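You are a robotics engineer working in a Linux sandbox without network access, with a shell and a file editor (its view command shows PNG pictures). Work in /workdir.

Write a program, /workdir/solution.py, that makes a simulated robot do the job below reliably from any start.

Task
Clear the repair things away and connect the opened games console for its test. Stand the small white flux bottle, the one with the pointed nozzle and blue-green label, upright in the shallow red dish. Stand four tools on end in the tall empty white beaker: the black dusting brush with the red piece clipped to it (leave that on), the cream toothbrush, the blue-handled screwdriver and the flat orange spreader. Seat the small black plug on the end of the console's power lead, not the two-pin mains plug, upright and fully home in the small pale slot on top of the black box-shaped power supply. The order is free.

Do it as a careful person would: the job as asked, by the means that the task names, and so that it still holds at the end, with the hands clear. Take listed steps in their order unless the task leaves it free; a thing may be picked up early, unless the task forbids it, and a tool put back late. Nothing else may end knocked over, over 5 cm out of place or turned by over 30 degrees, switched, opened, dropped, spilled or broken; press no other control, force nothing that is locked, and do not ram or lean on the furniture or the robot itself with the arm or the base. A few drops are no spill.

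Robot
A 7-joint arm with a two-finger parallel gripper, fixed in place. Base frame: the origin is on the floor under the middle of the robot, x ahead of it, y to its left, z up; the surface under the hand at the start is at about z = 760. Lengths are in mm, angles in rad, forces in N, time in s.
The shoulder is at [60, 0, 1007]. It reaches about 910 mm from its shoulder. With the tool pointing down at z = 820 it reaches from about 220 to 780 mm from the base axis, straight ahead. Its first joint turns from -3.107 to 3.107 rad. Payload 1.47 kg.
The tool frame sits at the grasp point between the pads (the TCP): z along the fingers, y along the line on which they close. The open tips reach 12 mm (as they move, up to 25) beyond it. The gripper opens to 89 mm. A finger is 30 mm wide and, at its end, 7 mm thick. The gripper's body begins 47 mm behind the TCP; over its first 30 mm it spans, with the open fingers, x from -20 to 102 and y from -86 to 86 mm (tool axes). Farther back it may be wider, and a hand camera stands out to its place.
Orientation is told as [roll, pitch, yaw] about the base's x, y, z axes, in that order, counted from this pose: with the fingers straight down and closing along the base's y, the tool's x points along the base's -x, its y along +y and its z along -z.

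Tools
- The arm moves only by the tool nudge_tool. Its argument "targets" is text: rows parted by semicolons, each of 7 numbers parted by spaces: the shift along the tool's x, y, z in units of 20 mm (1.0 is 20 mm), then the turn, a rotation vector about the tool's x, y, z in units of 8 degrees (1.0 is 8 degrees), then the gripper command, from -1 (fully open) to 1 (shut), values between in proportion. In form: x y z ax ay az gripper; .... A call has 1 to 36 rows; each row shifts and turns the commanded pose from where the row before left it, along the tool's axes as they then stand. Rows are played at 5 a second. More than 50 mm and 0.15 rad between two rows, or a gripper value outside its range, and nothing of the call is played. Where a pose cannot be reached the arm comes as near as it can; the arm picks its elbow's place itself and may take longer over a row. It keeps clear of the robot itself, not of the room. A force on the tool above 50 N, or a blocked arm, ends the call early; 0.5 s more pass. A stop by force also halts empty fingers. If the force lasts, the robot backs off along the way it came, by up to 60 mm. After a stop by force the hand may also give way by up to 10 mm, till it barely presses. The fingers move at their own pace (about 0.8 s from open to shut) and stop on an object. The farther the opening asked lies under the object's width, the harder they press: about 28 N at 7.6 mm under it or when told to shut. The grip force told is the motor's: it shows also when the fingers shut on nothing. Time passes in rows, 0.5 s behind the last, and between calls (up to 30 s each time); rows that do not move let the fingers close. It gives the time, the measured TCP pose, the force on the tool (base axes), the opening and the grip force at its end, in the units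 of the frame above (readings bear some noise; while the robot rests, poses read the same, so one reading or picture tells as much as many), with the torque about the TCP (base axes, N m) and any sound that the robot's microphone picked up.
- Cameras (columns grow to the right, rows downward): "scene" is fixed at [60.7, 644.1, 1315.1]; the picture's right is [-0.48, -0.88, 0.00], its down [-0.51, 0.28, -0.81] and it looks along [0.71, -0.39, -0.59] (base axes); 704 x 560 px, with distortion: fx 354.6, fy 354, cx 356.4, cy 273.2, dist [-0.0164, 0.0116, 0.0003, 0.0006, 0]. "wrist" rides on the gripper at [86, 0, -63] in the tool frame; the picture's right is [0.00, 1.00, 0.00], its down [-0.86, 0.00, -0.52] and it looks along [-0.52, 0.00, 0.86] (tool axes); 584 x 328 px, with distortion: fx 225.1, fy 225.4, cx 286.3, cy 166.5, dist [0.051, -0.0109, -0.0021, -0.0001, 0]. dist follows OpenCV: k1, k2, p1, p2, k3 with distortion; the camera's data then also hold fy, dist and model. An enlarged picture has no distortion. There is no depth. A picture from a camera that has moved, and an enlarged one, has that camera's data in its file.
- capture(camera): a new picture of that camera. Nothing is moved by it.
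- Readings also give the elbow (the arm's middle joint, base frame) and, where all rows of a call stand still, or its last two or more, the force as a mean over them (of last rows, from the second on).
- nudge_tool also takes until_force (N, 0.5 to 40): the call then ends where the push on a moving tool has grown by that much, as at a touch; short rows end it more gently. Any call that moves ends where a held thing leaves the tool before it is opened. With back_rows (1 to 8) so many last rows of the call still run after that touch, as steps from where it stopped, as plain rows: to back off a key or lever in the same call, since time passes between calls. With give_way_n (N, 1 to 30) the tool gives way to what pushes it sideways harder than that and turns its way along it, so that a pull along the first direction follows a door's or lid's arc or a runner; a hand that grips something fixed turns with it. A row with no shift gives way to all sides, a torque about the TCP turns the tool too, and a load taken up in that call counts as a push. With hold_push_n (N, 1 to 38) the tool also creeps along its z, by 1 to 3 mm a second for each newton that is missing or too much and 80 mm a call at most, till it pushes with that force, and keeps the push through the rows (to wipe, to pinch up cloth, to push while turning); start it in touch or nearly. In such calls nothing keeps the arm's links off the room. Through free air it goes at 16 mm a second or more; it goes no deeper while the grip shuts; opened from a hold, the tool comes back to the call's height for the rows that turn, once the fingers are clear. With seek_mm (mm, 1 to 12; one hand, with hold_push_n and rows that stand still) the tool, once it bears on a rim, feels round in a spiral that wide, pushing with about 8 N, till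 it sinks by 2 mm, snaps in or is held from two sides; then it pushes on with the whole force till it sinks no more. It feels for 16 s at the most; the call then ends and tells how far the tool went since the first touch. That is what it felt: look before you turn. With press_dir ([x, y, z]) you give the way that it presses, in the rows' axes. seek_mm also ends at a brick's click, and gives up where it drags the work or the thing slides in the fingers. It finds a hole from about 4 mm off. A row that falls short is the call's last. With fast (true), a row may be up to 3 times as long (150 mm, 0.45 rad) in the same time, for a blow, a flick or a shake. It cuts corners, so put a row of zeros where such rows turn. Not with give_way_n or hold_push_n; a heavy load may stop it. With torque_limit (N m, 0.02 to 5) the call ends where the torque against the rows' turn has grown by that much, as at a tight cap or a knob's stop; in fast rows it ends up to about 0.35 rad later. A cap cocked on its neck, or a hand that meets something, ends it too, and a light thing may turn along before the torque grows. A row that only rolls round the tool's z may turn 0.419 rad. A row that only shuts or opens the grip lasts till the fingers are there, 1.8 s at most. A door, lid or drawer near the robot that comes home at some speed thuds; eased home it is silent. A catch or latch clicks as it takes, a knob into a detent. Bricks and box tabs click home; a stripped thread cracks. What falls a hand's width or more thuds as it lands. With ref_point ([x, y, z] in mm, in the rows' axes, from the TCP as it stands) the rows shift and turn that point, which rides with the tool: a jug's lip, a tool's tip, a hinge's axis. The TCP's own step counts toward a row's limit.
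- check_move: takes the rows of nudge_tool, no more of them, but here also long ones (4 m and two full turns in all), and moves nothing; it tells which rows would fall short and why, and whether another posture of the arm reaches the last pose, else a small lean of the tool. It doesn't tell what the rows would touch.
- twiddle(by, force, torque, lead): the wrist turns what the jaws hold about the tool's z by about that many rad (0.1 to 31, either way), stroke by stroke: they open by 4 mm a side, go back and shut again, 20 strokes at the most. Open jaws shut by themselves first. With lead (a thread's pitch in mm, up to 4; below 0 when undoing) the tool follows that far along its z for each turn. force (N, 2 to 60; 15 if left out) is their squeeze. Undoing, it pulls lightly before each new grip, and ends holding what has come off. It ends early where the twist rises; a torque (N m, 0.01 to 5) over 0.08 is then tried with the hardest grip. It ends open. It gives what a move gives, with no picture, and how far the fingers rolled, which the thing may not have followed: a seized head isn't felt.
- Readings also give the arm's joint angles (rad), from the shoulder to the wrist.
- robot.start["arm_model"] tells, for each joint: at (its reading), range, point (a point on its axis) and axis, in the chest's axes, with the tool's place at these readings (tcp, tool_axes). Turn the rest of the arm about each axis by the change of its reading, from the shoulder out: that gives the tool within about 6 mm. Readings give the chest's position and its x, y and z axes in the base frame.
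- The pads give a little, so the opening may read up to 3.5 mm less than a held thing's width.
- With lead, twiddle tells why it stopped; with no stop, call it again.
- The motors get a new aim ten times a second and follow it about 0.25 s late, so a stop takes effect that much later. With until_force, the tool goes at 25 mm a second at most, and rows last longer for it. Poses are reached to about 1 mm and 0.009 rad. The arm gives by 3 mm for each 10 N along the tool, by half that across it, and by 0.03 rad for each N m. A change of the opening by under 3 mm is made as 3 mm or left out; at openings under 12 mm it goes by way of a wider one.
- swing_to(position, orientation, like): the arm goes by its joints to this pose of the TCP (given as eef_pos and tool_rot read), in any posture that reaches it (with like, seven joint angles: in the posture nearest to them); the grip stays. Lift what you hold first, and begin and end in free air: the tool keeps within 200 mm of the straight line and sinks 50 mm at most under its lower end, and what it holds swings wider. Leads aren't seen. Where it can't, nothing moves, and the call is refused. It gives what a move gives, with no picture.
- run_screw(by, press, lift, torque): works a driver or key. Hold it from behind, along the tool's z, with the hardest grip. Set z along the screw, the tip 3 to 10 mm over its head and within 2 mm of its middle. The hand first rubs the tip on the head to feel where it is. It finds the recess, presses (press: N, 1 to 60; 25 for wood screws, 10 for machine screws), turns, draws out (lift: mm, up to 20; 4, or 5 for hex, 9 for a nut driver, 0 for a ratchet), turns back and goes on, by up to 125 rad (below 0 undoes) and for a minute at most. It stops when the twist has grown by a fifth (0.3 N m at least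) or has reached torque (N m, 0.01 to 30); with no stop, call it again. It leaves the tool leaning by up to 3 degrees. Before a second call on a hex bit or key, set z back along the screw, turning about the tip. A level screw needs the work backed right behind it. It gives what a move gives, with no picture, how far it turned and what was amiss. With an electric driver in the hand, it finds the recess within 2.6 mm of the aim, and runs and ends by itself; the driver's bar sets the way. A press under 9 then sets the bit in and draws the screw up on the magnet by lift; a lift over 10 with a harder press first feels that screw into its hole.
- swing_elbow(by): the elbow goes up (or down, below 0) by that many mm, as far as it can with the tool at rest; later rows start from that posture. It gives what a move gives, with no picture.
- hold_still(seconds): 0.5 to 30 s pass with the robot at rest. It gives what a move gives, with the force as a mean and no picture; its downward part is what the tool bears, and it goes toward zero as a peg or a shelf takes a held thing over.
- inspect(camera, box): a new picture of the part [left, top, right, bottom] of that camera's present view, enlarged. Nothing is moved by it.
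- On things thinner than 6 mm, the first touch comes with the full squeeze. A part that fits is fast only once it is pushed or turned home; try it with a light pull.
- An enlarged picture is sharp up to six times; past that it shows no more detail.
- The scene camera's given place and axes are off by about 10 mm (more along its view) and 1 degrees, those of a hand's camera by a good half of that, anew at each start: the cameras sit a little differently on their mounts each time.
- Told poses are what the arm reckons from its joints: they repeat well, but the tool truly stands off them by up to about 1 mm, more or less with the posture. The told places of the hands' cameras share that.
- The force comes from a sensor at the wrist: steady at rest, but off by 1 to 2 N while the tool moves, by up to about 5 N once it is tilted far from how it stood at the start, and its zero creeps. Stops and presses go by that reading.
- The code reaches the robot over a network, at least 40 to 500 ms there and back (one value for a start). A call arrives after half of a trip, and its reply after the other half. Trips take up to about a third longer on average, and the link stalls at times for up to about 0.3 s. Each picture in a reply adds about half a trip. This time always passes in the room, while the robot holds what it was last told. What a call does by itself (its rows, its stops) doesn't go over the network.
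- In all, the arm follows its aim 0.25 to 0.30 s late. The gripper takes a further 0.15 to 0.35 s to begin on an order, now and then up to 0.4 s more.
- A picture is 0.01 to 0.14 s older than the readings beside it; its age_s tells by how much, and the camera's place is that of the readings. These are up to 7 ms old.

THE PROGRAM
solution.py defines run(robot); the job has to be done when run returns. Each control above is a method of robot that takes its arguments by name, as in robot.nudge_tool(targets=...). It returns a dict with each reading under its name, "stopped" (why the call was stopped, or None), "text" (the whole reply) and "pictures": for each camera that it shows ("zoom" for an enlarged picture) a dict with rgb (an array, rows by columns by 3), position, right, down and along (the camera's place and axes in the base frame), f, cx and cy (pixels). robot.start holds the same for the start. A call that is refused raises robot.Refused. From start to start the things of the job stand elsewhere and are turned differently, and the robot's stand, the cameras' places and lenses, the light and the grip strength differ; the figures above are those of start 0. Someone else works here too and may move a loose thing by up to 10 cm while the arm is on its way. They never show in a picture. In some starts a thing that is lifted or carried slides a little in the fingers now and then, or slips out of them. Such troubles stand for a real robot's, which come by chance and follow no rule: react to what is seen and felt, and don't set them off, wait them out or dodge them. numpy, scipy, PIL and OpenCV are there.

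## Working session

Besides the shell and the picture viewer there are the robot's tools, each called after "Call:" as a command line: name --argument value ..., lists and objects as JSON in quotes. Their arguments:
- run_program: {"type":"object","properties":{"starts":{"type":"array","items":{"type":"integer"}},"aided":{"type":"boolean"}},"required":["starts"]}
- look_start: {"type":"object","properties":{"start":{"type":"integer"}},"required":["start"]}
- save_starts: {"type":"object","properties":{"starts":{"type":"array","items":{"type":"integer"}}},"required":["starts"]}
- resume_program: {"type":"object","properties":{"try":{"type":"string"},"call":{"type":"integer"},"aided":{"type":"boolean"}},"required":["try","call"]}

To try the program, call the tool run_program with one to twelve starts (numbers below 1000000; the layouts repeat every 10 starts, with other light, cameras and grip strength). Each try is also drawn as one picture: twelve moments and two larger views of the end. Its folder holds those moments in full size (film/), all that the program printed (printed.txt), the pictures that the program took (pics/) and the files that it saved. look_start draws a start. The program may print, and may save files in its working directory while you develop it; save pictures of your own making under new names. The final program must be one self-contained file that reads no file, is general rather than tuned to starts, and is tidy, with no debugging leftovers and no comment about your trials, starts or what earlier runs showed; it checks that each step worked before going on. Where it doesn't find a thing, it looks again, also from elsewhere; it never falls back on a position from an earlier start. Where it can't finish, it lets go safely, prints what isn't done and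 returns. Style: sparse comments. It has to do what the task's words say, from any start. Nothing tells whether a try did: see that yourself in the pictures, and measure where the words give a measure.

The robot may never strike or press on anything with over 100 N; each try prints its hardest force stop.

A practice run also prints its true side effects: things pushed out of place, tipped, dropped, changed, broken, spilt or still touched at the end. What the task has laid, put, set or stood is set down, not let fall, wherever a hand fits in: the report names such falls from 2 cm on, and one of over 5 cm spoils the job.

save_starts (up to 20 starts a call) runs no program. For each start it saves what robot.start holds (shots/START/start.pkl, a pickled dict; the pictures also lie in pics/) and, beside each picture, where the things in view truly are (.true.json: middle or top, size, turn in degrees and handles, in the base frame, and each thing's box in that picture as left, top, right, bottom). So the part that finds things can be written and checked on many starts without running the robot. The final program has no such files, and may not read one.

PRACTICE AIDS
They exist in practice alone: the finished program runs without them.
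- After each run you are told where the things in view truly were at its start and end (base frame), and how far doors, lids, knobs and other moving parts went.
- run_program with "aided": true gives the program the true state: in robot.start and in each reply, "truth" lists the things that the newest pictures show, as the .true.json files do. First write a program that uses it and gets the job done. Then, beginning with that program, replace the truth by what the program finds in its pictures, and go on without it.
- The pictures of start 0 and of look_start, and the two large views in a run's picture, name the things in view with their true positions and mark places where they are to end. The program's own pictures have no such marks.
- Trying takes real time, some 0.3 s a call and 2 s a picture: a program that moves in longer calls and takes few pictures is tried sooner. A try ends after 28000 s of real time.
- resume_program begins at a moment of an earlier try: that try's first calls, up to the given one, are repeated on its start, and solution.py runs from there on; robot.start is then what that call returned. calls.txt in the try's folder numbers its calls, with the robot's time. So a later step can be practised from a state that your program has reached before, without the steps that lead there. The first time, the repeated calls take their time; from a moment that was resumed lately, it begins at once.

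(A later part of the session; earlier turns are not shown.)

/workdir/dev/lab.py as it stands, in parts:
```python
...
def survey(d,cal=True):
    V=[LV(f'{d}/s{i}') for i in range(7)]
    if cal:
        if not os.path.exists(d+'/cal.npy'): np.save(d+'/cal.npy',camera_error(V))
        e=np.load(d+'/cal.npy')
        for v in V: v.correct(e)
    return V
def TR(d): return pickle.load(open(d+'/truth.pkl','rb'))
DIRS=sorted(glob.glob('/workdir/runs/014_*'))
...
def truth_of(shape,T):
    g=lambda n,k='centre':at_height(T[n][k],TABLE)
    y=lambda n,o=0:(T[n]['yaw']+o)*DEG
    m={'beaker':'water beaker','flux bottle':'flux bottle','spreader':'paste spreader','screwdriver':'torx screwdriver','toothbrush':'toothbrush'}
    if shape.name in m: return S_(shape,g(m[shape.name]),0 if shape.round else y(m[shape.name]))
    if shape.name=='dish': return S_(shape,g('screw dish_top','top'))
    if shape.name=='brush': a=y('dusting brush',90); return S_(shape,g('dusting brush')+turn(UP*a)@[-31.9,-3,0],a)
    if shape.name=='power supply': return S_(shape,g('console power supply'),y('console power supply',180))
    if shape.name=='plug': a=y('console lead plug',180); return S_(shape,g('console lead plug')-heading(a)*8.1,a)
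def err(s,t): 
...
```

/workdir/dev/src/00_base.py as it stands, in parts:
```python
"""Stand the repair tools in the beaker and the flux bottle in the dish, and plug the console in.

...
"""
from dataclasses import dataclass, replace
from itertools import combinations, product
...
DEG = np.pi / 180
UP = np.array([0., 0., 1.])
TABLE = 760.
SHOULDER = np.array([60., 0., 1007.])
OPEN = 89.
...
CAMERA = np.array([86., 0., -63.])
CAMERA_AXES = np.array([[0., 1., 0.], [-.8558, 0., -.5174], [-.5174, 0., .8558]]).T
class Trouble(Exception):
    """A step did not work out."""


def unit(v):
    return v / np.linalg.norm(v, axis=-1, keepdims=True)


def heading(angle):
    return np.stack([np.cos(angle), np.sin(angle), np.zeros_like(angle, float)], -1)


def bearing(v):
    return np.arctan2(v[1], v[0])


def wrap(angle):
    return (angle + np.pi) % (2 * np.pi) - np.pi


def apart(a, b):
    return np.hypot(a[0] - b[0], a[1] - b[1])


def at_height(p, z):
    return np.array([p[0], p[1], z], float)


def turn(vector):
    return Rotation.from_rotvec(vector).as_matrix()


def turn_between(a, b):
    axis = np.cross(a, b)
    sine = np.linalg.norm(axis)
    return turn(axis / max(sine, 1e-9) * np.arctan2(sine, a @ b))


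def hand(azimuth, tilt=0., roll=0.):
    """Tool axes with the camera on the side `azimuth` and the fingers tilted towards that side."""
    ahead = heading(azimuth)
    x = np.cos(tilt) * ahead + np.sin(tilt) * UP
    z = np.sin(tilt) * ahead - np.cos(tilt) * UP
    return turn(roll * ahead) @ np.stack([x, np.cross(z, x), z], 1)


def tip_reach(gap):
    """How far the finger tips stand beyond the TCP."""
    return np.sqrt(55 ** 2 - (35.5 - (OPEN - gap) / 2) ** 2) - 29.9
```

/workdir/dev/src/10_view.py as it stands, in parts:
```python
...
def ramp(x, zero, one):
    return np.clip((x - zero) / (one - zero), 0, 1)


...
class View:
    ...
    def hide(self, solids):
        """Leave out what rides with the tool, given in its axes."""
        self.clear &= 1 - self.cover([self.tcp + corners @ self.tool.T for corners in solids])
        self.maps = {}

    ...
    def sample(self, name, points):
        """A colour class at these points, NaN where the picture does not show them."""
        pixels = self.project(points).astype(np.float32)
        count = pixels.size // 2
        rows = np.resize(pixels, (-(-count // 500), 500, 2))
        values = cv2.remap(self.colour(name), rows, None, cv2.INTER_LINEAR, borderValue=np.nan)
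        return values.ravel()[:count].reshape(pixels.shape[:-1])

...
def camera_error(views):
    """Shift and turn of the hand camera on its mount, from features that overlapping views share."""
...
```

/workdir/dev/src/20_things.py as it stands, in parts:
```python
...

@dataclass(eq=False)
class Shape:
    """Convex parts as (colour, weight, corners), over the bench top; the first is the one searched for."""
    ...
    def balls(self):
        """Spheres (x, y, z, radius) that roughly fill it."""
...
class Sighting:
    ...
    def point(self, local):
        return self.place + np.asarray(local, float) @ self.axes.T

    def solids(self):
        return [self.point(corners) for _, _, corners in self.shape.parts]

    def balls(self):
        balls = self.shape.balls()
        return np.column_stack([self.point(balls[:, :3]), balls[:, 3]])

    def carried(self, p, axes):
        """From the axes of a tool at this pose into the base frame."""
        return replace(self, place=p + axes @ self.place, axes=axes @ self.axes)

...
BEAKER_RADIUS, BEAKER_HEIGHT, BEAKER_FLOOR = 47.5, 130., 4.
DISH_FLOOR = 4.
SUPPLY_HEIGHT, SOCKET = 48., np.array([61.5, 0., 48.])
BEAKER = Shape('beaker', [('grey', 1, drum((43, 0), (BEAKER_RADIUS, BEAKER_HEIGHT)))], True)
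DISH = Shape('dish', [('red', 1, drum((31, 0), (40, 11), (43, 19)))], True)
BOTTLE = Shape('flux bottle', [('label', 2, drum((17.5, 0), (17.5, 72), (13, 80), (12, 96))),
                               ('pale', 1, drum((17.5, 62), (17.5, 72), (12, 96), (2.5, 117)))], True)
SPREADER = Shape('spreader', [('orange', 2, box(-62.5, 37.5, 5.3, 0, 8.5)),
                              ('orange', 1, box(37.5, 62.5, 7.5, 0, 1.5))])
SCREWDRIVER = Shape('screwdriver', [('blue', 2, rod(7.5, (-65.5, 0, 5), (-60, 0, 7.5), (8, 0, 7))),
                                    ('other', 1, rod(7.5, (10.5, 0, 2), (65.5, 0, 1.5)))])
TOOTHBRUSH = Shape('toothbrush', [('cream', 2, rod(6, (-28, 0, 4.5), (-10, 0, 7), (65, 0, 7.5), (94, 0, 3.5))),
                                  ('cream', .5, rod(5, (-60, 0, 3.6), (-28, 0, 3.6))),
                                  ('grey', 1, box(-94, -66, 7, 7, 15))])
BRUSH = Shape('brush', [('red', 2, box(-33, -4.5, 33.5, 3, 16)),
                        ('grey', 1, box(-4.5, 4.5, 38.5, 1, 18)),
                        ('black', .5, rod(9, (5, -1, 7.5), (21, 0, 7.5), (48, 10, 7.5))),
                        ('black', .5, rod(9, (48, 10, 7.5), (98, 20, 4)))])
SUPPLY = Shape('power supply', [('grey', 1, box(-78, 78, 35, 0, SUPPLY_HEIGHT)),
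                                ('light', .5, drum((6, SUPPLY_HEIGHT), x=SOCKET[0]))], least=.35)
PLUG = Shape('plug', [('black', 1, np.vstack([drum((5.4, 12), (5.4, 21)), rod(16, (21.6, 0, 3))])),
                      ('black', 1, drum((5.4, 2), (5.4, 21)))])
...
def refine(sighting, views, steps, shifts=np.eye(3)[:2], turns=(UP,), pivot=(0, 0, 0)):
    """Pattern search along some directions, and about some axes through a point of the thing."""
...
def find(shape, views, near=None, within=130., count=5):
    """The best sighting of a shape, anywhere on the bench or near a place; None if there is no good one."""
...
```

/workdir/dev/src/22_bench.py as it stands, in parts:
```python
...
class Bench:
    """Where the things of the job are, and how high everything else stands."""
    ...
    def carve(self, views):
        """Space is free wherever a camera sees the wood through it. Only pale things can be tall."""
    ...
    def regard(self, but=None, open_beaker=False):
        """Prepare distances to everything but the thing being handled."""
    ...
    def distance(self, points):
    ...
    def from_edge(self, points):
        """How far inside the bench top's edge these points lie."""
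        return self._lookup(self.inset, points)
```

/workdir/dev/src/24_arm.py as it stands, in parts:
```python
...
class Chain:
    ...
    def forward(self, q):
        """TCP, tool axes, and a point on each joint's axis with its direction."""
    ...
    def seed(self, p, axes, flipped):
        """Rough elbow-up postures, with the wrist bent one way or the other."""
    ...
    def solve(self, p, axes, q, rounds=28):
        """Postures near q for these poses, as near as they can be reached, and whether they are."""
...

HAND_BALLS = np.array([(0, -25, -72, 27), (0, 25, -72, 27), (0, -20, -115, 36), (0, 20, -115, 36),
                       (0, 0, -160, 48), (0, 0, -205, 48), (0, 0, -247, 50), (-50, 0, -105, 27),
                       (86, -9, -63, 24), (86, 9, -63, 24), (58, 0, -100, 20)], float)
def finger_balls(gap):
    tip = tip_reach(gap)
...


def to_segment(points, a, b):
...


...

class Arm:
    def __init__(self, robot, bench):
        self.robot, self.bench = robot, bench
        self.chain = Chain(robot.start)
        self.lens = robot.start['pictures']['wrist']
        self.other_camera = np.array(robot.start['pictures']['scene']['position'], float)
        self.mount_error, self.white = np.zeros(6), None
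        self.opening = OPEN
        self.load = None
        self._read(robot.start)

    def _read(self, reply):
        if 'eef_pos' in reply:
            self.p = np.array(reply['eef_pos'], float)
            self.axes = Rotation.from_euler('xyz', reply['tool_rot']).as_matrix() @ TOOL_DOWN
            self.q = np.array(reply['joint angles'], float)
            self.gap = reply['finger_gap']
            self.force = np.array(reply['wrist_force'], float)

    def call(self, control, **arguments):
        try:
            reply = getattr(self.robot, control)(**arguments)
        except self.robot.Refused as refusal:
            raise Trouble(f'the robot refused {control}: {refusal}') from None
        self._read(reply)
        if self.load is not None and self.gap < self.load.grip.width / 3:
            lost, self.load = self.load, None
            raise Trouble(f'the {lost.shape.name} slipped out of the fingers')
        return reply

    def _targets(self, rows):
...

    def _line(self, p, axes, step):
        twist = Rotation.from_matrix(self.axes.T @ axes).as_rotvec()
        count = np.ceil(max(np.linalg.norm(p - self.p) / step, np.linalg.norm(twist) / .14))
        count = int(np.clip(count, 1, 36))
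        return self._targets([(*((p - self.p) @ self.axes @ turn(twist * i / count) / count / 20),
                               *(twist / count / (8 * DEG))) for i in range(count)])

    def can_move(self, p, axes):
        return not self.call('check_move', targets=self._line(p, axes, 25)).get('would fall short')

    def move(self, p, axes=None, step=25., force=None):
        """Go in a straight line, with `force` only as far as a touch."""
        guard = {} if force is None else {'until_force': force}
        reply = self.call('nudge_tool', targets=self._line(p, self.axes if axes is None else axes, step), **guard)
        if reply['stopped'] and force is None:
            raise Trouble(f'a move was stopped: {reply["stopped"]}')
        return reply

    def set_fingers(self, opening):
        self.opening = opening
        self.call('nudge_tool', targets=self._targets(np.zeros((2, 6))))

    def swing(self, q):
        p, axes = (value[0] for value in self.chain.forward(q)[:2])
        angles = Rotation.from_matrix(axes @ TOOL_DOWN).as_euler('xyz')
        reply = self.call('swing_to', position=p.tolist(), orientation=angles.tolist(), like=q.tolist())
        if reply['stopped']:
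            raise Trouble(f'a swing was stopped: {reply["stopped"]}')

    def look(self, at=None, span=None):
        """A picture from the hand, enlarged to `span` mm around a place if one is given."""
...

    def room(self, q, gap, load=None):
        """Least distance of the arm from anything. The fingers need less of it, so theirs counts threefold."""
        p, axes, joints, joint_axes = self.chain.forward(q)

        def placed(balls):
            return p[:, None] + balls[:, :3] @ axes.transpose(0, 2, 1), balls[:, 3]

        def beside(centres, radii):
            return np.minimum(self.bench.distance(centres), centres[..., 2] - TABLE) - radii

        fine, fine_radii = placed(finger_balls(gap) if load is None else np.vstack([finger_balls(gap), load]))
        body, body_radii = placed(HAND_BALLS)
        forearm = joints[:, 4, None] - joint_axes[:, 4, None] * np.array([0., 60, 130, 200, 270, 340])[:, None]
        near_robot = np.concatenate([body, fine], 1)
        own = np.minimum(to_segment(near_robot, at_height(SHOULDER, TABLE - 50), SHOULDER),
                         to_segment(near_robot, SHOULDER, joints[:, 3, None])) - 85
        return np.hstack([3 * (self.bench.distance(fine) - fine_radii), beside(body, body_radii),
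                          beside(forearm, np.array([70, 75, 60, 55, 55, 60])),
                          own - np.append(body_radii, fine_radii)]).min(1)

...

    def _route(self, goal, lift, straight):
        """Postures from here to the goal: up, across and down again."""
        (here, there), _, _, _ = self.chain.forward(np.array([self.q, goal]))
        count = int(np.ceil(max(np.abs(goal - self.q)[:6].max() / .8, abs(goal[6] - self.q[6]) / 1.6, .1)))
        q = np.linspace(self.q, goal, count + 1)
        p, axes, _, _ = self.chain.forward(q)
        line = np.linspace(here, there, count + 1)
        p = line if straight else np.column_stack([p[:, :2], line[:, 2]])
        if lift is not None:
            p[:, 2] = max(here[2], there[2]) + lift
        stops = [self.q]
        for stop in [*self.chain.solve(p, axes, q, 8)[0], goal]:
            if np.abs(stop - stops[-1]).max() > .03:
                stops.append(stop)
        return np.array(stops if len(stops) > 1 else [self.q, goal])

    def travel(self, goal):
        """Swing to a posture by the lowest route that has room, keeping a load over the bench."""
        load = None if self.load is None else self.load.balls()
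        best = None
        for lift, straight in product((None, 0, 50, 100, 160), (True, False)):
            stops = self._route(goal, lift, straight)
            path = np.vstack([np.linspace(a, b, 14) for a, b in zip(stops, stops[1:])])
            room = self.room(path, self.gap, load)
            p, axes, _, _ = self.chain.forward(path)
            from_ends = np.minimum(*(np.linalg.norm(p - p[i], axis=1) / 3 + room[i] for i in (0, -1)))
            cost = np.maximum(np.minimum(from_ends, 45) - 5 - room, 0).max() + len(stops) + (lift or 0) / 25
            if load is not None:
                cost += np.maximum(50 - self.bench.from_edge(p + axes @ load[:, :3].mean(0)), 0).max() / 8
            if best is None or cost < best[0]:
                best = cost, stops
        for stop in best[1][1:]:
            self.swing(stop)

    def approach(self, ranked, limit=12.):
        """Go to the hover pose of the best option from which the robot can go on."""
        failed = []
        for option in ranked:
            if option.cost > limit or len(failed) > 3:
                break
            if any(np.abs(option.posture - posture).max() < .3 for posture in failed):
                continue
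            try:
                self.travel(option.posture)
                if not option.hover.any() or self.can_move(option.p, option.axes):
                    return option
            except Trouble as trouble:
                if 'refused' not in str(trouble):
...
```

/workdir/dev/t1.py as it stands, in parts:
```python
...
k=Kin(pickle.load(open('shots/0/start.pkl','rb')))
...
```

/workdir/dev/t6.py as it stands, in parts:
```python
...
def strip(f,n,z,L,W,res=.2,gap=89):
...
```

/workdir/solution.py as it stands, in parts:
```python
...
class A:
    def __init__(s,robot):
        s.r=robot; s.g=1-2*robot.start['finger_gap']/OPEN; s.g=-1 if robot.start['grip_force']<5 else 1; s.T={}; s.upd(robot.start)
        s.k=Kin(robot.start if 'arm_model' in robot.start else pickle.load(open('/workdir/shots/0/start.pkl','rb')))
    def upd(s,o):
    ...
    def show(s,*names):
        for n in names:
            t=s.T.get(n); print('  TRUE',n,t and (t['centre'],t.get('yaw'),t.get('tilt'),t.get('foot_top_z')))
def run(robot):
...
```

```bash
cd /workdir/dev/src; python3 - <<'E'
s=open('00_base.py').read()
s=s.replace('''    """A step did not work out."""
''','''    """A step did not work out."""


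class Refusal(Trouble):
    """The robot did not take a call, and nothing moved."""
''')
open('00_base.py','w').write(s)

s=open('24_arm.py').read()
old=s[s.index('@dataclass(eq=False)\nclass Option'):s.index('class Arm:')]
s=s.replace(old,'''def placed(balls, p, axes):
    return p[:, None] + balls[:, :3] @ axes.transpose(0, 2, 1), balls[:, 3]


def tightness(room):
    return (9 * ramp(room, 24, -76)) ** 2


@dataclass(eq=False)
class Option:
    """A pose of the tool, and the offsets from it through which the tool comes there in straight lines."""
    p: np.ndarray
    axes: np.ndarray
    way: tuple = ()
    cost: float = 0.
    note: object = None
    posture: np.ndarray = None


''')
s=s.replace("""        self.other_camera = np.array(robot.start['pictures']['scene']['position'], float)
""","")
s=s.replace("raise Trouble(f'the robot refused {control}: {refusal}') from None","raise Refusal(f'the robot refused {control}: {refusal}') from None")
s=s.replace("""        if self.load is not None and self.gap < self.load.grip.width / 3:
            lost, self.load = self.load, None
""","""        if self.load is not None and self.gap < self.grip.width / 3:
            lost, self.load = self.load, None
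""")
s=s.replace("        self.load = None\n        self._read(robot.start)","        self.load = self.grip = None\n        self._read(robot.start)")
old=s[s.index('    def _line('):s.index('    def set_fingers')]
s=s.replace(old,'''    def _line(self, start, start_axes, p, axes, step):
        twist = Rotation.from_matrix(start_axes.T @ axes).as_rotvec()
        count = np.ceil(max(np.linalg.norm(p - start) / step, np.linalg.norm(twist) / .14))
        count = int(np.clip(count, 1, 36))
        return [(*((p - start) @ start_axes @ turn(twist * i / count) / count / 20), *(twist / count / (8 * DEG)))
                for i in range(count)]

    def can_reach(self, option):
        rows, start, start_axes = [], self.p, self.axes
        for offset in (*option.way[1:], 0):
            rows += self._line(start, start_axes, option.p + offset, option.axes, 25)
            start, start_axes = option.p + offset, option.axes
        return not self.call('check_move', targets=self._targets(rows)).get('would fall short')

    def move(self, p, axes=None, step=25., force=None):
        """Go in a straight line, with `force` only as far as a touch."""
        rows = self._line(self.p, self.axes, p, self.axes if axes is None else axes, step)
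        reply = self.call('nudge_tool', targets=self._targets(rows), **({'until_force': force} if force else {}))
        if reply['stopped'] and not force:
            raise Trouble(f'a move was stopped: {reply["stopped"]}')
        return reply

''')
old=s[s.index('    def room(self'):s.index('    def _route')]
s=s.replace(old,'''    def _fine_balls(self, gap):
        return finger_balls(gap) if self.load is None else np.vstack([finger_balls(gap), self.load.balls()])

    def _beside(self, centres, radii):
        return (np.minimum(self.bench.distance(centres), centres[..., 2] - TABLE) - radii).min(1)

    def hand_room(self, p, axes, gap):
        """Least distance of the hand from anything. Fingers and load need less, so theirs counts threefold."""
        centres, radii = placed(self._fine_balls(gap), p, axes)
        return np.minimum(3 * (self.bench.distance(centres) - radii).min(1), self._beside(*placed(HAND_BALLS, p, axes)))

    def arm_room(self, q, gap):
        """Least distance of the forearm from anything, and of the hand from the arm."""
        p, axes, joints, joint_axes = self.chain.forward(q)
        forearm = joints[:, 4, None] - joint_axes[:, 4, None] * np.array([0., 60, 130, 200, 270, 340])[:, None]
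        centres, radii = placed(np.vstack([HAND_BALLS, self._fine_balls(gap)]), p, axes)
        own = np.minimum(to_segment(centres, at_height(SHOULDER, TABLE - 50), SHOULDER),
                         to_segment(centres, SHOULDER, joints[:, 3, None])) - 85
        return np.minimum((own - radii).min(1), self._beside(forearm, np.array([70, 75, 60, 55, 55, 60])))

    def _postures(self, points, axes, flipped, gap):
        """The first posture of each way through these points, and how awkward the way is."""
        q, reached = self.chain.solve(points[-1], axes, self.chain.seed(points[-1], axes, flipped))
        path = [q]
        for p in points[-2::-1]:
            q, fine = self.chain.solve(p, axes, q, 16)
            reached &= fine
            path += list(np.linspace(path[-1], q, 4)[1:])
        path = np.array(path)
        room = self.arm_room(path.reshape(-1, 7), gap).reshape(len(path), -1).min(0)
        slack = np.minimum(path - self.chain.low, self.chain.high - path).min((0, 2))
        cost = (tightness(room) + 1.5 * ramp(slack, .25, 0) + ramp(path[..., 1].min(0), -.8, -1.2)
                + 12 * ramp(np.ptp(path, axis=0).max(1), .6, 1.8) ** 2 + 1.5 * ramp(np.abs(q[:, 4]), 1.9, 3)
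                + .08 * np.abs(q - self.q).max(1))
        return q, np.where(reached, cost, np.inf)

    def rank(self, options, gap=None, batch=250):
        """The options that can be reached, with the cost of tight room and awkward postures added; best first."""
        if not options:
            return []
        gap = gap or self.gap
        axes = np.array([option.axes for option in options])
        points = np.array([[option.p + offset for offset in (*option.way, 0)] for option in options]).swapaxes(0, 1)
        samples = [points[0], *(p for a, b in zip(points, points[1:]) for p in np.linspace(a, b, 5)[1:])]
        costs = tightness(np.min([self.hand_room(p, axes, gap) for p in samples], 0)) + [o.cost for o in options]
        order, ranked = np.argsort(costs), []
        for some in np.split(order, range(batch, len(order), batch)):
            if costs[some[0]] > min([HOPELESS] + [option.cost + .3 for option in ranked]):
                break
            for flipped in (False, True):
                postures, extra = self._postures(points[:, some], axes[some], flipped, gap)
                ranked += [replace(options[i], cost=cost, posture=q)
                           for i, q, cost in zip(some, postures, costs[some] + extra) if cost < HOPELESS]
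        return sorted(ranked, key=lambda option: option.cost)

''')
old=s[s.index('    def travel('):]
s=s.replace(old,'''    def travel(self, goal):
        """Swing to a posture by the lowest route that has room, keeping a load over the bench."""
        best = None
        for lift, straight in product((None, 0, 50, 100, 160), (True, False)):
            stops = self._route(goal, lift, straight)
            path = np.vstack([np.linspace(a, b, 14) for a, b in zip(stops, stops[1:])])
            p, axes, _, _ = self.chain.forward(path)
            fine, radii = placed(self._fine_balls(self.gap), p, axes)
            room = np.min([self._beside(fine, radii), self.hand_room(p, axes, self.gap),
                           self.arm_room(path, self.gap)], 0)
            wanted = np.minimum(*(np.linalg.norm(p - p[i], axis=1) / 5 + room[i] for i in (0, -1)))
            cost = np.maximum(np.minimum(wanted, 45) - 5 - room, 0).max() + len(stops) + (lift or 0) / 25
            if self.load is not None:
                cost += np.maximum(50 - self.bench.from_edge(p + axes @ self.load.place), 0).max() / 8
            if best is None or cost < best[0]:
                best = cost, stops
        for stop in best[1][1:]:
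            self.swing(stop)

    def approach(self, ranked):
        """Go to the start of the way of the best option from which the robot can go on."""
        failed = []
        for option in ranked:
            if len(failed) < 4 and all(np.abs(option.posture - posture).max() > .3 for posture in failed):
                with suppress(Refusal):
                    self.travel(option.posture)
                    if not option.way or self.can_reach(option):
                        return option
                failed.append(option.posture)
        raise Trouble('there is no clear way for the hand')
''')
s=s.replace("HAND_BALLS = np.array","HOPELESS = 12.\nHAND_BALLS = np.array")
open('24_arm.py','w').write(s)
s=open('00_base.py').read()
s=s.replace("from dataclasses","from contextlib import suppress\nfrom dataclasses")
open('00_base.py','w').write(s)
E
cat > 28_plans.py <<'E'


# ---------------------------------------------------------------- grips and goals

@dataclass(eq=False)
class Grip:
    """Where the low corner of the finger tips goes on a thing, and which way along it the fingers lean.

    Angles are in degrees, the preferred one first. `foot` is the end that the thing is stood on.
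    """
    point: tuple
    width: float
    foot: tuple = None
    direction: float = 0.
    opening: float = 48.
    tilts: tuple = (45, 52, 38, 60, 30)
    skews: tuple = (0, -10, 10, -20, 20, -30, 30, -42, 42)
    rolls: tuple = (0,)
    cost: float = 0.

    @property
    def corner(self):
        return np.array([-15, 0, tip_reach(self.width)])


def middle_grips(x, width):
    return [Grip((x, 0, 1.5), width, direction=direction, tilts=(10, 25, 45), rolls=(0, -10, 10))
            for direction in (0, 180)]


GRIPS = {
    SPREADER: [Grip((-50, 0, 1.5), 10.5, (62.5, 0, 1)), Grip((28, 0, 1.5), 10.5, (-62.5, 0, 4), 180, cost=2.5)],
    SCREWDRIVER: [Grip((-53, 0, 1.5), 15, (65.5, 0, 7.5))],
    TOOTHBRUSH: [Grip((-80, 0, 1.5), 14, (94, 0, 6)), Grip((66, 0, 1.5), 14, (-94, 0, 9), 180, cost=2.5)],
    BRUSH: [Grip((-37, 0, 2), 67.5, (98, 0, 9.5), opening=OPEN, tilts=(30, 36, 24, 42), skews=(0, -4, 4))],
    BOTTLE: [Grip((0, 0, 38), 33, opening=70, tilts=(38, 46, 54), skews=tuple(range(0, 360, 15)))],
    PLUG: [Grip((23, 0, 6), 11, direction=180, opening=32, tilts=(0,), skews=(0, -10, 10),
                rolls=(0, -5, 5, -9, 9, -13, 13, -18, 18))],
}
TURNING_GRIPS = {SPREADER: middle_grips(-10, 10.5), SCREWDRIVER: middle_grips(-25, 15),
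                 TOOTHBRUSH: middle_grips(15, 14), BRUSH: middle_grips(25, 15)}


def grasp(seen, grip, tilt, skew, roll):
    axes = hand(seen.yaw + (grip.direction + skew) * DEG, tilt * DEG, roll * DEG)
    p = seen.point(grip.point) - axes @ grip.corner
    p[2] += max(TABLE + 1.5 + abs(axes[2, 1]) * (grip.opening / 2 + 7) - seen.point(grip.point)[2], 0)
    cost = grip.cost + abs(tilt - grip.tilts[0]) / 15 + (roll / 12) ** 2 + (not seen.shape.round) * (skew / 22) ** 2
    return Option(p, axes, (60 * (UP - axes[:, 2]),), cost, (grip, tilt, skew, roll))


def grasps(seen, grips):
    return [grasp(seen, grip, *angles) for grip in grips for angles in product(grip.tilts, grip.skews, grip.rolls)]


def gripped(shape, grip, tilt):
    """A thing in the axes of the tool, once the pads have squared it up."""
    axes = hand(grip.direction * DEG, tilt * DEG).T
    return Sighting(shape, grip.corner - axes @ grip.point, axes)


@dataclass(eq=False)
class Goal:
    """A pose for the load relative to what takes it, the way in to it, and the height left under it."""
    place: np.ndarray
    axes: np.ndarray
    entry: np.ndarray
    cost: float = 0.
    drop: float = 0.
    side: float = 0.

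    def option(self, load, origin, stand_off=110.):
        axes = self.axes @ load.axes.T
        back = -stand_off * heading(bearing(axes[:, 2]))
        return Option(origin + self.place - axes @ load.place, axes, (self.entry + back, self.entry), self.cost, self)


def leaning(grip, foot, top, spin, drop, cost, side=0.):
    """A tool on its end in the beaker, from `foot` on the floor to `top` at the rim, held from the side `spin`."""
    along = unit(top - foot + (BEAKER_HEIGHT - BEAKER_FLOOR) * UP)
    axes = turn_between(UP, along) @ Rotation.from_euler('zyz', [-grip.direction * DEG, np.pi / 2, spin]).as_matrix()
    place = foot + BEAKER_FLOOR * UP + drop * along - axes @ grip.foot
    return Goal(place, axes, (158 - drop) * along, cost + (drop / 16) ** 2, drop, side)


AROUND = np.arange(0, 360, 15) * DEG


def beaker_goals(shape, grip, side):
    """The short tools lean to one side, the brush takes the middle and the toothbrush what is left."""
    if shape is BRUSH:
        return [leaning(grip, (shift + lean) * heading(spin), shift * heading(spin), spin, drop,
                        abs(lean - 15) / 20 + abs(shift) / 10, spin + np.pi)
                for spin, lean, shift, drop in product(AROUND, (15, 5, 25), (0, -5, 5), (14, 18, 22, 27))]
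    if shape is TOOTHBRUSH:
        return [leaning(grip, foot * heading(way), top * heading(way), spin, 0, abs(top - foot - 12) / 20)
                for way, spin, (foot, top) in product(AROUND, AROUND[::2], ((16, 28), (24, 30), (8, 20)))]
    return [leaning(grip, 8 * heading(way + hand_ * 110 * DEG), 21 * heading(way + hand_ * 38 * DEG),
                    way + np.pi + (hand_ * 20 + spin) * DEG, drop,
                    3 * np.sin(way - side) ** 2 + .5 * np.sin((way - side) / 2) ** 2, way)
            for way, hand_, spin, drop in product(AROUND, (-1, 1), range(-60, 61, 20), (0, 8, 16))]


def dish_goals():
    return [Goal(DISH_FLOOR * UP, turn(UP * spin), 60 * UP) for spin in AROUND]
E
cat > 30_job.py <<'E'


# ---------------------------------------------------------------- the job

# Azimuth, radius and height of the camera, the side it looks from and the tilt of the hand.
SURVEY = ((70, 430, 1130, 30, 20), (58, 700, 1120, -20, 38), (35, 400, 1170, -70, 31), (25, 690, 1160, 40, 31),
          (0, 680, 1150, -45, 25), (-5, 380, 1170, 70, 31), (-35, 520, 1150, 0, 10))
TOOLS = {SPREADER: 'orange', SCREWDRIVER: 'blue', BRUSH: 'red', TOOTHBRUSH: 'cream'}


def differ(a, b, distance, angle):
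    return np.linalg.norm(a.p - b.p) > distance or Rotation.from_matrix(a.axes.T @ b.axes).magnitude() > angle


class Job:
    def __init__(self, robot):
        self.bench = Bench()
        self.things = self.bench.things
        self.arm = Arm(robot, self.bench)
        self.done = set()
        self.surveys = 0
        self.side = None

    # looking

    def survey(self):
        arm, views = self.arm, []
        self.bench.regard()
        for azimuth, radius, height, side, tilt in SURVEY[::-1 if arm.p[1] < 0 else 1]:
            azimuth = (azimuth + (0, 9, -9)[self.surveys % 3]) * DEG
            camera = at_height(SHOULDER + radius * heading(azimuth), height)
            poses = [(hand(azimuth + (side + swerve) * DEG, tilt * DEG), abs(swerve)) for swerve in (0, -20, 20)]
            arm.approach(arm.rank([Option(camera - axes @ CAMERA, axes, cost=cost / 10) for axes, cost in poses]))
            views.append(arm.look())
        self.surveys += 1
        if arm.white is None:
            arm.mount_error = camera_error(views)
            arm.white = np.median([view.white for view in views], 0)
        for shape in (BEAKER, DISH, SUPPLY, BOTTLE, *TOOLS):
            if shape not in self.done and not (shape is DISH and BOTTLE in self.done) and not self.holds(shape):
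                seen = find(shape, views)
                if seen is not None:
                    self.things[shape] = seen
                elif shape in GRIPS:
                    self.things.pop(shape, None)
        self.bench.carve(views)

    def holds(self, shape):
        return self.arm.load is not None and self.arm.load.shape is shape

    def known(self, shape):
        if shape not in self.things:
            raise Trouble(f'the {shape.name} was not found')
        return self.things[shape]

    def look_down(self, place, distance=240., span=None):
        """A picture of a place from as nearly above it as the arm can come."""
        self.bench.regard()
        poses = [(hand(azimuth, tilt * DEG), (tilt - 31) / 10) for azimuth in AROUND for tilt in (31, 42, 54)]
        self.arm.approach(self.arm.rank([Option(place - axes @ (CAMERA + distance * CAMERA_AXES[:, 2]), axes, cost=cost)
                                         for axes, cost in poses]))
        return self.arm.look(place, span) if span else self.arm.look()

    def locate(self, shape, view):
        """Find a thing again near where it was, and if this picture does not show it, look from above."""
        was = self.known(shape).place
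        seen = find(shape, [view], was)
        if seen is None:
            seen = find(shape, [self.look_down(was, 380), view], was, 170)
        if seen is None:
            raise Trouble(f'the {shape.name} is not where it was')
        self.things[shape] = seen
        return seen

    def check_beaker(self):
        """Look into the beaker: which tools stand in it, and where they take up room."""
        for _ in range(2):
            was = self.known(BEAKER).place
            view = self.look_down(was + BEAKER_HEIGHT * UP)
            if apart(self.locate(BEAKER, view).place, was) < 20:
                break
        grid = np.mgrid[-42:43:3, -42:43:3, 70:136:8].reshape(3, -1).T.astype(float)
        grid = grid[np.hypot(grid[:, 0], grid[:, 1]) < 42]
        shown = {shape: view.sample(colour, self.things[BEAKER].place + grid) > .5 for shape, colour in TOOLS.items()}
        inside = {shape for shape, cells in shown.items() if cells.mean() > .008}
        self.bench.contents = grid[np.any([shown[shape] & (shape in inside) for shape in TOOLS], 0)]
        self.bench.beaker_top = BEAKER_HEIGHT + (65 if TOOTHBRUSH in inside else 8)
        return inside

    # handling

    def pick(self, shape, grips):
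        arm = self.arm
        for _ in range(4):
            self.bench.regard(but=shape)
            ranked = arm.rank(grasps(self.known(shape), grips), grips[0].opening)
            arm.set_fingers(grips[0].opening)
            planned = arm.approach(ranked)
            hover = arm.p
            seen = self.locate(shape, arm.look(self.things[shape].place, 110) if shape is PLUG else arm.look())
            option = grasp(seen, *planned.note)
            if not differ(option, planned, 14, 10 * DEG) and np.linalg.norm(arm.p - hover) < 5:
                break
        else:
            raise Trouble(f'the {shape.name} does not stay in one place')
        grip, tilt = option.note[:2]
        arm.move(option.p + option.way[0] * .55, option.axes)
        self.feel_down(option.p, unit(option.way[0]))
        if np.linalg.norm(arm.p - option.p) > 5:
            raise Trouble(f'the fingers met something on their way to the {shape.name}')
        arm.set_fingers(0)
        if abs(arm.gap - grip.width) > 6:
            arm.set_fingers(grip.opening)
            raise Trouble(f'the fingers did not close on the {shape.name}')
        arm.load, arm.grip = gripped(shape, grip, tilt), grip
        del self.things[shape]
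        self.measure_load(arm.look())
        arm.move(arm.p + (62 * UP if shape is PLUG else option.way[0]))

    def measure_load(self, view):
        pass

    def feel_down(self, p, back):
        """Go to `p` against the direction `back`, slowly at the end, and ease off from a touch."""
        arm = self.arm
        touched = arm.move(p + 14 * back, step=5, force=3.5)['stopped'] or arm.move(p, step=2, force=2.5)['stopped']
        if touched:
            arm.move(arm.p + 1.5 * back)
        return bool(touched)

    def bring(self, container, goals):
        """Carry the load to just over a container, looking at it again from close by."""
        arm = self.arm
        for _ in range(4):
            self.bench.regard(but=container, open_beaker=container is BEAKER)
            origin = self.known(container).place
            planned = arm.approach(arm.rank([goal.option(arm.load, origin) for goal in goals], arm.grip.width + 10))
            hover = arm.p
            view = arm.look()
            self.measure_load(view)
            view.hide(arm.load.solids())
            option = planned.note.option(arm.load, self.locate(container, view).place)
            if not differ(option, planned, 14, 6 * DEG) and np.linalg.norm(arm.p - hover) < 5:
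                arm.move(option.p + option.way[1], option.axes)
                return option
        raise Trouble(f'the {container.name} does not stay in one place')

    def let_go(self, clearance=14.):
        arm = self.arm
        arm.load = None
        arm.set_fingers(min(arm.gap + clearance, OPEN))
        arm.move(arm.p - 45 * arm.axes[:, 2] + 10 * UP, step=10)
        arm.move(arm.p + 40 * UP)

    def brush_side(self):
        """The side of the beaker that faces away from the hand when it brings the brush."""
        arm, grip = self.arm, GRIPS[BRUSH][0]
        self.bench.regard(open_beaker=True)
        load, origin = gripped(BRUSH, grip, grip.tilts[0]), self.known(BEAKER).place
        ranked = arm.rank([goal.option(load, origin) for goal in beaker_goals(BRUSH, grip, 0)], grip.width + 10)
        return ranked[0].note.side if ranked else 0.

    # steps

    def stand_tool(self, shape):
        arm = self.arm
        if self.side is None:
            self.side = self.brush_side()
        self.pick(shape, GRIPS[shape])
        goals = beaker_goals(shape, arm.grip, self.side)
        for _ in range(3):
            option = self.bring(BEAKER, goals)
            goal, along = option.note, unit(option.way[1])
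            self.feel_down(option.p - (goal.drop == 0) * 3 * along, along)
            if (arm.p - option.p) @ along + goal.drop < 30:
                break
            arm.move(option.p + option.way[1], step=10)
            goals = [other for other in goals if np.linalg.norm(other.place - goal.place) > 8]
        else:
            raise Trouble(f'the {shape.name} does not go down into the beaker')
        self.side = goal.side
        self.let_go()
        if shape not in self.check_beaker():
            raise Trouble(f'the {shape.name} is not in the beaker')

    def stand_bottle(self, shape):
        arm = self.arm
        self.pick(shape, GRIPS[shape])
        option = self.bring(DISH, dish_goals())
        if not self.feel_down(option.p - 8 * UP, UP) or arm.p[2] - option.p[2] > 9:
            raise Trouble('the flux bottle does not come down on the floor of the dish')
        self.things[shape] = arm.load.carried(arm.p, arm.axes)
        self.let_go(22)
        if not self.check_dish():
            raise Trouble('the flux bottle does not stand in the dish')

    def check_dish(self):
        middle = self.known(DISH).place + DISH_FLOOR * UP
        seen = refine(Sighting(BOTTLE, middle, np.eye(3)), [self.look_down(middle, 330)], (3, 1.5, .8))
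        return seen.score > BOTTLE.least and apart(seen.place, middle) < 14

    def seat_plug(self, shape):
        arm = self.arm
        supply = self.known(SUPPLY)
        view = self.look_down(supply.point(SOCKET), 260, 230)
        socket = ring_centre(view, supply.point(SOCKET), 8)
        plug = find(PLUG, [view], socket)
        if plug is None:
            raise Trouble('the plug was not found')
        self.things[PLUG] = plug
        self.pick(PLUG, GRIPS[PLUG])
        upright = turn(UP * (supply.yaw + np.pi / 2))
        axes = upright @ arm.load.axes.T
        barrel = arm.load.point(BARREL_END)
        for offset in ((0, 0), (0, 0), (1.5, 0), (-1.5, 0), (0, 1.5), (0, -1.5)):
            arm.move(socket + upright @ [9, 0, 12] - axes @ barrel, axes, 10)
            view = arm.look(socket, 60)
            socket = ring_centre(view, socket, 6)
            seen = barrel_centre(view, arm.p + arm.axes @ barrel, -upright[:, 0])
            barrel = (seen - arm.p) @ arm.axes
            seat = socket + upright @ [*offset, 0] - axes @ barrel
            arm.move(seat + 8 * UP, axes, 5)
            arm.move(seat - 6 * UP, axes, 1.5, 3)
            touch = arm.p
            arm.move(touch - 22 * UP, step=2, force=20)
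            arm.move(arm.p + 5 * UP, step=2)
            if self.holds_fast(touch):
                break
            arm.move(at_height(arm.p, seat[2] + 12), step=5)
        else:
            raise Trouble('the plug does not go home')
        self.things[PLUG] = Sighting(PLUG, socket - BARREL_END, upright)
        self.let_go(20)
        if not self.check_socket():
            raise Trouble('the plug is not in its socket')

    def holds_fast(self, touch):
        return 'snap' in str(self.arm.heard)

    def check_socket(self):
        seated = self.things[PLUG]
        seen = refine(seated, [self.look_down(seated.place, 200, 80)], (1.5, .8))
        return apart(seen.place, seated.place) < 4

    def recover(self):
        arm = self.arm
        arm.load = None
        arm.set_fingers(min(arm.gap + 20, OPEN))
        arm.move(arm.p + 80 * UP, step=10, force=10)
        self.survey()

    def run(self):
        self.survey()
        steps = {SPREADER: self.stand_tool, SCREWDRIVER: self.stand_tool, BRUSH: self.stand_tool,
                 PLUG: self.seat_plug, BOTTLE: self.stand_bottle, TOOTHBRUSH: self.stand_tool}
        for shape, step in steps.items():
            for _ in range(2):
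                try:
                    step(shape)
                    self.done.add(shape)
                    break
                except Trouble as trouble:
                    print(f'Trouble: {trouble}.')
                    self.recover()
        left = [shape.name for shape in steps if shape not in self.done]
        print(f'Not done: {", ".join(left)}.' if left else 'All done.')


def run(robot):
    Job(robot).run()
E
cat >> 20_things.py <<'E'


BARREL_END = np.array([0., 0., 2.])


def edge_circle(view, guess, radius, outward, reach):
    """Level shifts of a circle from a guess, and for each how much lighter it is inside than outside."""
    shifts = np.mgrid[-reach:reach:.25, -reach:reach:.25, :1].reshape(3, -1).T
    inner, outer = (view.sample('light', guess + shifts[:, None] + outward * (radius + side)) for side in (-.6, .6))
    return guess + shifts, np.nansum(np.tanh((inner - outer) / .3), 1) / len(outward)


def ring_centre(view, guess, reach):
    centres, contrast = edge_circle(view, guess, 6, heading(np.arange(0, 360, 10) * DEG), reach)
    if contrast.max() < .35:
        raise Trouble('the socket was not found')
    return centres[contrast > contrast.max() - .03].mean(0)


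def barrel_centre(view, guess, ahead):
    centres, contrast = edge_circle(view, guess, 5.4, heading(bearing(ahead) + np.arange(-65, 66, 5) * DEG), 6)
    return centres[contrast < contrast.min() + .03].mean(0) if contrast.min() < -.35 else guess
E
python3 - <<'E'
s=open('24_arm.py').read()
s=s.replace("""    def _read(self, reply):
""","""    def _read(self, reply):
        if reply.get('heard'):
            self.heard.append(reply['heard'])
""").replace("        self.load = self.grip = None\n","        self.load = self.grip = None\n        self.heard = []\n")
open('24_arm.py','w').write(s)
E
cat > ../overlay.py <<'E'


# ======== DEV OVERLAY (not part of the final program)
import pickle as _pk, time as _time, traceback as _tb
np.set_printoptions(precision=1, suppress=True, linewidth=200)
_LOG = open('log.txt', 'w'); _T = {}; _N = [0, 0, 0.]
_NAMES = {'beaker': 'water beaker', 'flux bottle': 'flux bottle', 'spreader': 'paste spreader', 'screwdriver': 'torx screwdriver', 'toothbrush': 'toothbrush', 'dish': 'screw dish', 'brush': 'dusting brush', 'power supply': 'console power supply', 'plug': 'console lead plug'}
def _log(*a): print(*a, file=_LOG, flush=True)
def _tr(name):
    t = _T.get(_NAMES[name]); return '' if t is None else 'TRUE %s yaw %s tilt %s z %s' % (t['centre'], t['yaw'], t['tilt'], t['foot_top_z'])
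def _s(x):
    if isinstance(x, Sighting): return '%s@%s yaw %.0f pitch %.0f sc %.2f' % (x.shape.name, x.place, x.yaw / DEG, np.arcsin(np.clip(-x.axes[2, 0], -1, 1)) / DEG, x.score)
    if isinstance(x, Option):
        n = x.note
        n = 'grip%s %s' % (n[0].point, n[1:]) if isinstance(n, tuple) else ('goal %s drop %s side %.0f c%.1f' % (n.place, n.drop, n.side / DEG, n.cost) if n is not None else '')
        return 'opt %s z%s cost %.1f %s q%s' % (x.p, np.array2string(x.axes[:, 2], precision=2), x.cost, n, x.posture)
    if isinstance(x, Shape): return x.name
    if isinstance(x, (list, tuple, set)): return '[%s]' % ', '.join(map(_s, list(x)[:4])) if len(x) < 5 else '[%d]' % len(x)
    if isinstance(x, View): return 'v%s' % getattr(x, 'n', '?')
    if isinstance(x, (Grip, Job, Arm, Goal)): return ''
    return str(x)
_call = Arm.call
def _call2(self, control, **k):
    robot = self.robot
    class P:
        Refused = robot.Refused
        def __getattr__(s, name):
            def f(**kk):
                try: r = getattr(robot, name)(**kk)
                except robot.Refused as e: _N[0] += 1; _log('    #%d %s REFUSED %s' % (_N[0], name, e)); raise
                _N[0] += 1
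                for t in r.get('truth') or []:
                    if 'centre' in t: _T[t['name']] = t
                if 'pictures' in r and r['pictures']: _P[0] = list(r['pictures'].values())[0]
                if 'eef_pos' in r and name not in ('capture', 'inspect'):
                    ex = (' STOP ' + r['stopped'][:60] if r['stopped'] else '') + (' HEARD %s' % r['heard'] if r.get('heard') else '') + (' SHORT' if 'short' in r['text'] else '')
                    if name == 'swing_to' and np.abs(np.array(k['like']) - r['joint angles']).max() > .25: ex += ' POSTURE %s vs %s' % (np.array(r['joint angles']), np.array(k['like']))
                    _log('    #%d t%.0f %s%s %s F%s gap %.1f%s' % (_N[0], r['time'], name[:5], '!%g' % k['until_force'] if 'until_force' in k else '', np.array(r['eef_pos']), np.array(r['wrist_force']), r['finger_gap'], ex))
                elif name == 'check_move' and r.get('would fall short'): _log('    #%d check %s' % (_N[0], r['would fall short']))
                return r
            return f
    self.robot = P()
    try: return _call(self, control, **k)
    finally: self.robot = robot
_P = [None]
Arm.call = _call2
_look = Arm.look
def _look2(self, *a, **k):
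    v = _look(self, *a, **k); _N[1] += 1; v.n = _N[1]
    _pk.dump(dict(_P[0], tcp=self.p, R=self.axes, gap=self.gap, white=self.white, err=self.mount_error, truth=dict(_T), load=None if self.load is None else (self.load.shape.name, self.load.place, self.load.axes),
                  things={s.name: (t.place, t.axes) for s, t in self.bench.things.items()}), open('v%02d.pkl' % v.n, 'wb'))
    _log('    look v%d' % v.n)
    return v
Arm.look = _look2
def _wrap(owner, name, head=False):
    f = owner[name] if isinstance(owner, dict) else getattr(owner, name)
    def g(*a, **k):
        t0 = _time.process_time()
        if head: _log('%s %s (#%d)' % (name.upper(), ' '.join(_s(x) for x in a[:2]), _N[0]))
        try: r = f(*a, **k)
        except Trouble as e: _log('  %s TROUBLE %s' % (name, e)); raise
        sh = [x for x in a if isinstance(x, Shape)]
        if r is not None or not head: _log('  %s(%s) -> %s %s [%.1fs]' % (name, ' '.join(_s(x) for x in a[:2]).strip(), _s(r), _tr(sh[0].name) if sh else '', _time.process_time() - t0))
        return r
    if isinstance(owner, dict): owner[name] = g
    else: setattr(owner, name, g)
for _n in ('find', 'ring_centre', 'barrel_centre', 'camera_error'):
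    if _n in globals(): _wrap(globals(), _n)
for _n in ('survey', 'stand_tool', 'stand_bottle', 'seat_plug', 'pick', 'recover', 'bring', 'put_down', 'review', 'turn_over'):
    if hasattr(Job, _n): _wrap(Job, _n, True)
for _n in ('check_beaker', 'check_dish', 'check_socket', 'brush_side', 'holds_fast'):
    if hasattr(Job, _n): _wrap(Job, _n)
_app = Arm.approach
def _app2(self, ranked):
    o = _app(self, ranked)
    if o.way or o.cost > 1: _log('  chose', _s(o), 'of', len(ranked), 'no.', ranked.index(o))
    return o
Arm.approach = _app2
_ml = Job.measure_load
def _ml2(self, *a, **k):
    arm = self.arm; before = arm.load; r = _ml(self, *a, **k)
    if arm.load is not None: _log('  load', _s(before.carried(arm.p, arm.axes)), '->', _s(arm.load.carried(arm.p, arm.axes)), 'turned %.1f' % (Rotation.from_matrix(before.axes.T @ arm.load.axes).magnitude() / DEG), _tr(arm.load.shape.name))
    return r
Job.measure_load = _ml2
_run = run
def run(robot):
    _pk.dump(robot.start, open('start.pkl', 'wb'))
    try: _run(robot)
    except Exception: _log(_tb.format_exc()); raise
E
cat > ../build.sh <<'E'
#!/bin/bash
cd /workdir
if [ "$1" = final ]; then cat dev/src/*.py > solution.py; else cat dev/src/*.py dev/overlay.py $1 > solution.py; fi
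python3 -m pyflakes solution.py 2>/dev/null | head; wc -l solution.py
E
chmod +x ../build.sh
cat > ../p1.py <<'E'
exec(open('dev/lab.py').read()); exec(open('dev/src/30_job.py').read())
class Fake:
    def __init__(s,d): s.start=pickle.load(open(d+'/start.pkl','rb'))
def job_for(d):
    j=Job(Fake(d)); V=survey(d); T=TR(d)
    for s in (BEAKER,DISH,SUPPLY,BOTTLE,*TOOLS): j.things[s]=truth_of(s,T)
    j.bench.carve(V); j.things[PLUG]=truth_of(PLUG,T); return j
if __name__=='__main__':
  for d in DIRS:
    j=job_for(d); a=j.arm; t0=time.time(); side=j.brush_side(); out=[d[-7:]+' B%s side%.0f'%(j.things[BEAKER].place[:2],side/DEG)]
    for s in (SPREADER,SCREWDRIVER,BRUSH,PLUG,BOTTLE,TOOTHBRUSH):
        a.load=None; j.bench.regard(but=s); t0=time.time(); r=a.rank(grasps(j.things[s],GRIPS[s]),GRIPS[s][0].opening); t1=time.time()
        if not r: out.append(s.name[:5]+' NONE'); continue
        o=r[0]; g,tilt,sk,ro=o.note; txt='%s %.1f(%d,%d,%d,%d)'%(s.name[:5],o.cost,g.direction,tilt,sk,ro)
        if s is not PLUG:
            a.load,a.grip=gripped(s,g,tilt),g; del j.things[s]; c=DISH if s is BOTTLE else BEAKER
            j.bench.regard(but=c,open_beaker=c is BEAKER); G=dish_goals() if s is BOTTLE else beaker_goals(s,g,side)
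            r=a.rank([x.option(a.load,j.things[c].place) for x in G],g.width+10)
            txt+=' >%.1f d%d s%.0f %.1fs'%(r[0].cost,r[0].note.drop,wrap(r[0].note.side-side)/DEG,time.time()-t1) if r else ' >NONE'
        out.append(txt)
    print(' | '.join(out))
E
cd /workdir; python3 dev/p1.py
```

```text
_start1 B[ 402. -281.] side255 | sprea 0.4(0,45,10,0) >0.4 d8 s0 0.3s | screw 1.9(0,45,20,0) >0.2 d0 s0 0.3s | brush 0.2(0,30,4,0) >2.2 d18 s0 0.3s | plug 2.7(180,0,-10,-9) | flux  0.1(0,38,90,0) >0.3 d0 s105 0.1s | tooth 1.4(0,45,-10,0) >0.1 d0 s105 0.7s
start20 B[460. 138.] side420 | sprea 0.2(0,45,0,0) >0.4 d8 s0 0.3s | screw 0.9(0,38,10,0) >0.4 d8 s0 0.3s | brush 0.2(0,30,0,0) >2.2 d18 s0 0.3s | plug 2.2(180,0,10,5) | flux  0.2(0,38,45,0) >0.9 d0 s-60 0.1s | tooth 2.9(180,45,0,0) >0.1 d0 s-60 0.6s
start22 B[358. -92.] side465 | sprea 1.2(0,45,20,0) >0.5 d8 s0 0.3s | screw NONE | brush 0.2(0,30,0,0) >2.3 d18 s0 0.3s | plug 1.3(180,0,10,5) | flux  0.1(0,38,135,0) >0.3 d0 s-105 0.1s | tooth 0.4(0,45,0,0) >0.1 d0 s-105 0.7s
start23 B[ 364. -119.] side405 | sprea 1.3(0,45,10,0) >0.4 d8 s0 0.3s | screw 0.2(0,45,0,0) >0.2 d0 s0 0.3s | brush 0.2(0,30,4,0) >2.2 d18 s0 0.3s | plug 0.7(180,0,10,0) | flux  0.2(0,38,60,0) >0.2 d0 s-45 0.1s | tooth 0.2(0,45,0,0) >0.1 d0 s-45 0.8s
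start24 B[371.  43.] side300 | sprea 1.2(0,45,0,0) >0.4 d8 s0 0.3s | screw 1.6(0,38,20,0) >0.4 d8 s0 0.3s | brush 0.2(0,30,4,0) >2.2 d18 s0 0.3s | plug 0.6(180,0,10,0) | flux  0.9(0,46,345,0) >0.4 d0 s60 0.1s | tooth 1.1(0,30,0,0) >0.1 d0 s60 0.7s
start25 B[329. -84.] side270 | sprea 2.8(0,30,-20,0) >2.5 d16 s0 0.3s | screw 4.2(0,38,-42,0) >0.4 d8 s0 0.3s | brush 0.3(0,30,4,0) >2.2 d18 s0 0.3s | plug 2.4(180,0,10,5) | flux  0.1(0,38,135,0) >0.3 d0 s90 0.1s | tooth 1.3(0,30,-10,0) >0.1 d0 s90 0.7s
start26 B[390. -61.] side285 | sprea 0.8(0,38,-10,0) >1.1 d16 s0 0.3s | screw 1.3(0,30,-10,0) >1.1 d16 s0 0.3s | brush 0.2(0,30,4,0) >2.2 d18 s0 0.3s | plug 2.4(180,0,10,5) | flux  0.1(0,38,120,0) >0.3 d0 s75 0.1s | tooth 0.8(0,38,-10,0) >0.1 d0 s75 0.6s
start27 B[ 394. -167.] side270 | sprea 2.6(180,45,0,0) >3.5 d16 s0 0.3s | screw NONE | brush 0.2(0,30,4,0) >2.2 d18 s0 0.3s | plug 1.8(180,0,-10,-5) | flux  0.1(0,38,105,0) >0.3 d0 s90 0.1s | tooth 0.1(0,45,0,0) >0.1 d0 s90 0.8s
start28 B[298.  -4.] side270 | sprea 2.8(0,30,-10,0) >6.5 d16 s0 0.3s | screw 0.5(0,45,-10,0) >3.6 d16 s0 0.3s | brush 0.3(0,30,4,0) >4.8 d18 s-75 0.3s | plug 0.6(180,0,10,0) | flux  0.1(0,38,120,0) >0.4 d0 s90 0.1s | tooth 0.1(0,45,0,0) >0.1 d0 s90 0.5s
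start29 B[ 354. -125.] side270 | sprea 0.4(0,45,0,0) >0.4 d8 s0 0.3s | screw NONE | brush 0.2(0,30,4,0) >2.2 d18 s0 0.3s | plug 0.8(180,0,0,-5) | flux  0.1(0,38,120,0) >0.3 d0 s90 0.1s | tooth 2.1(0,45,10,0) >0.1 d0 s90 0.8s
```

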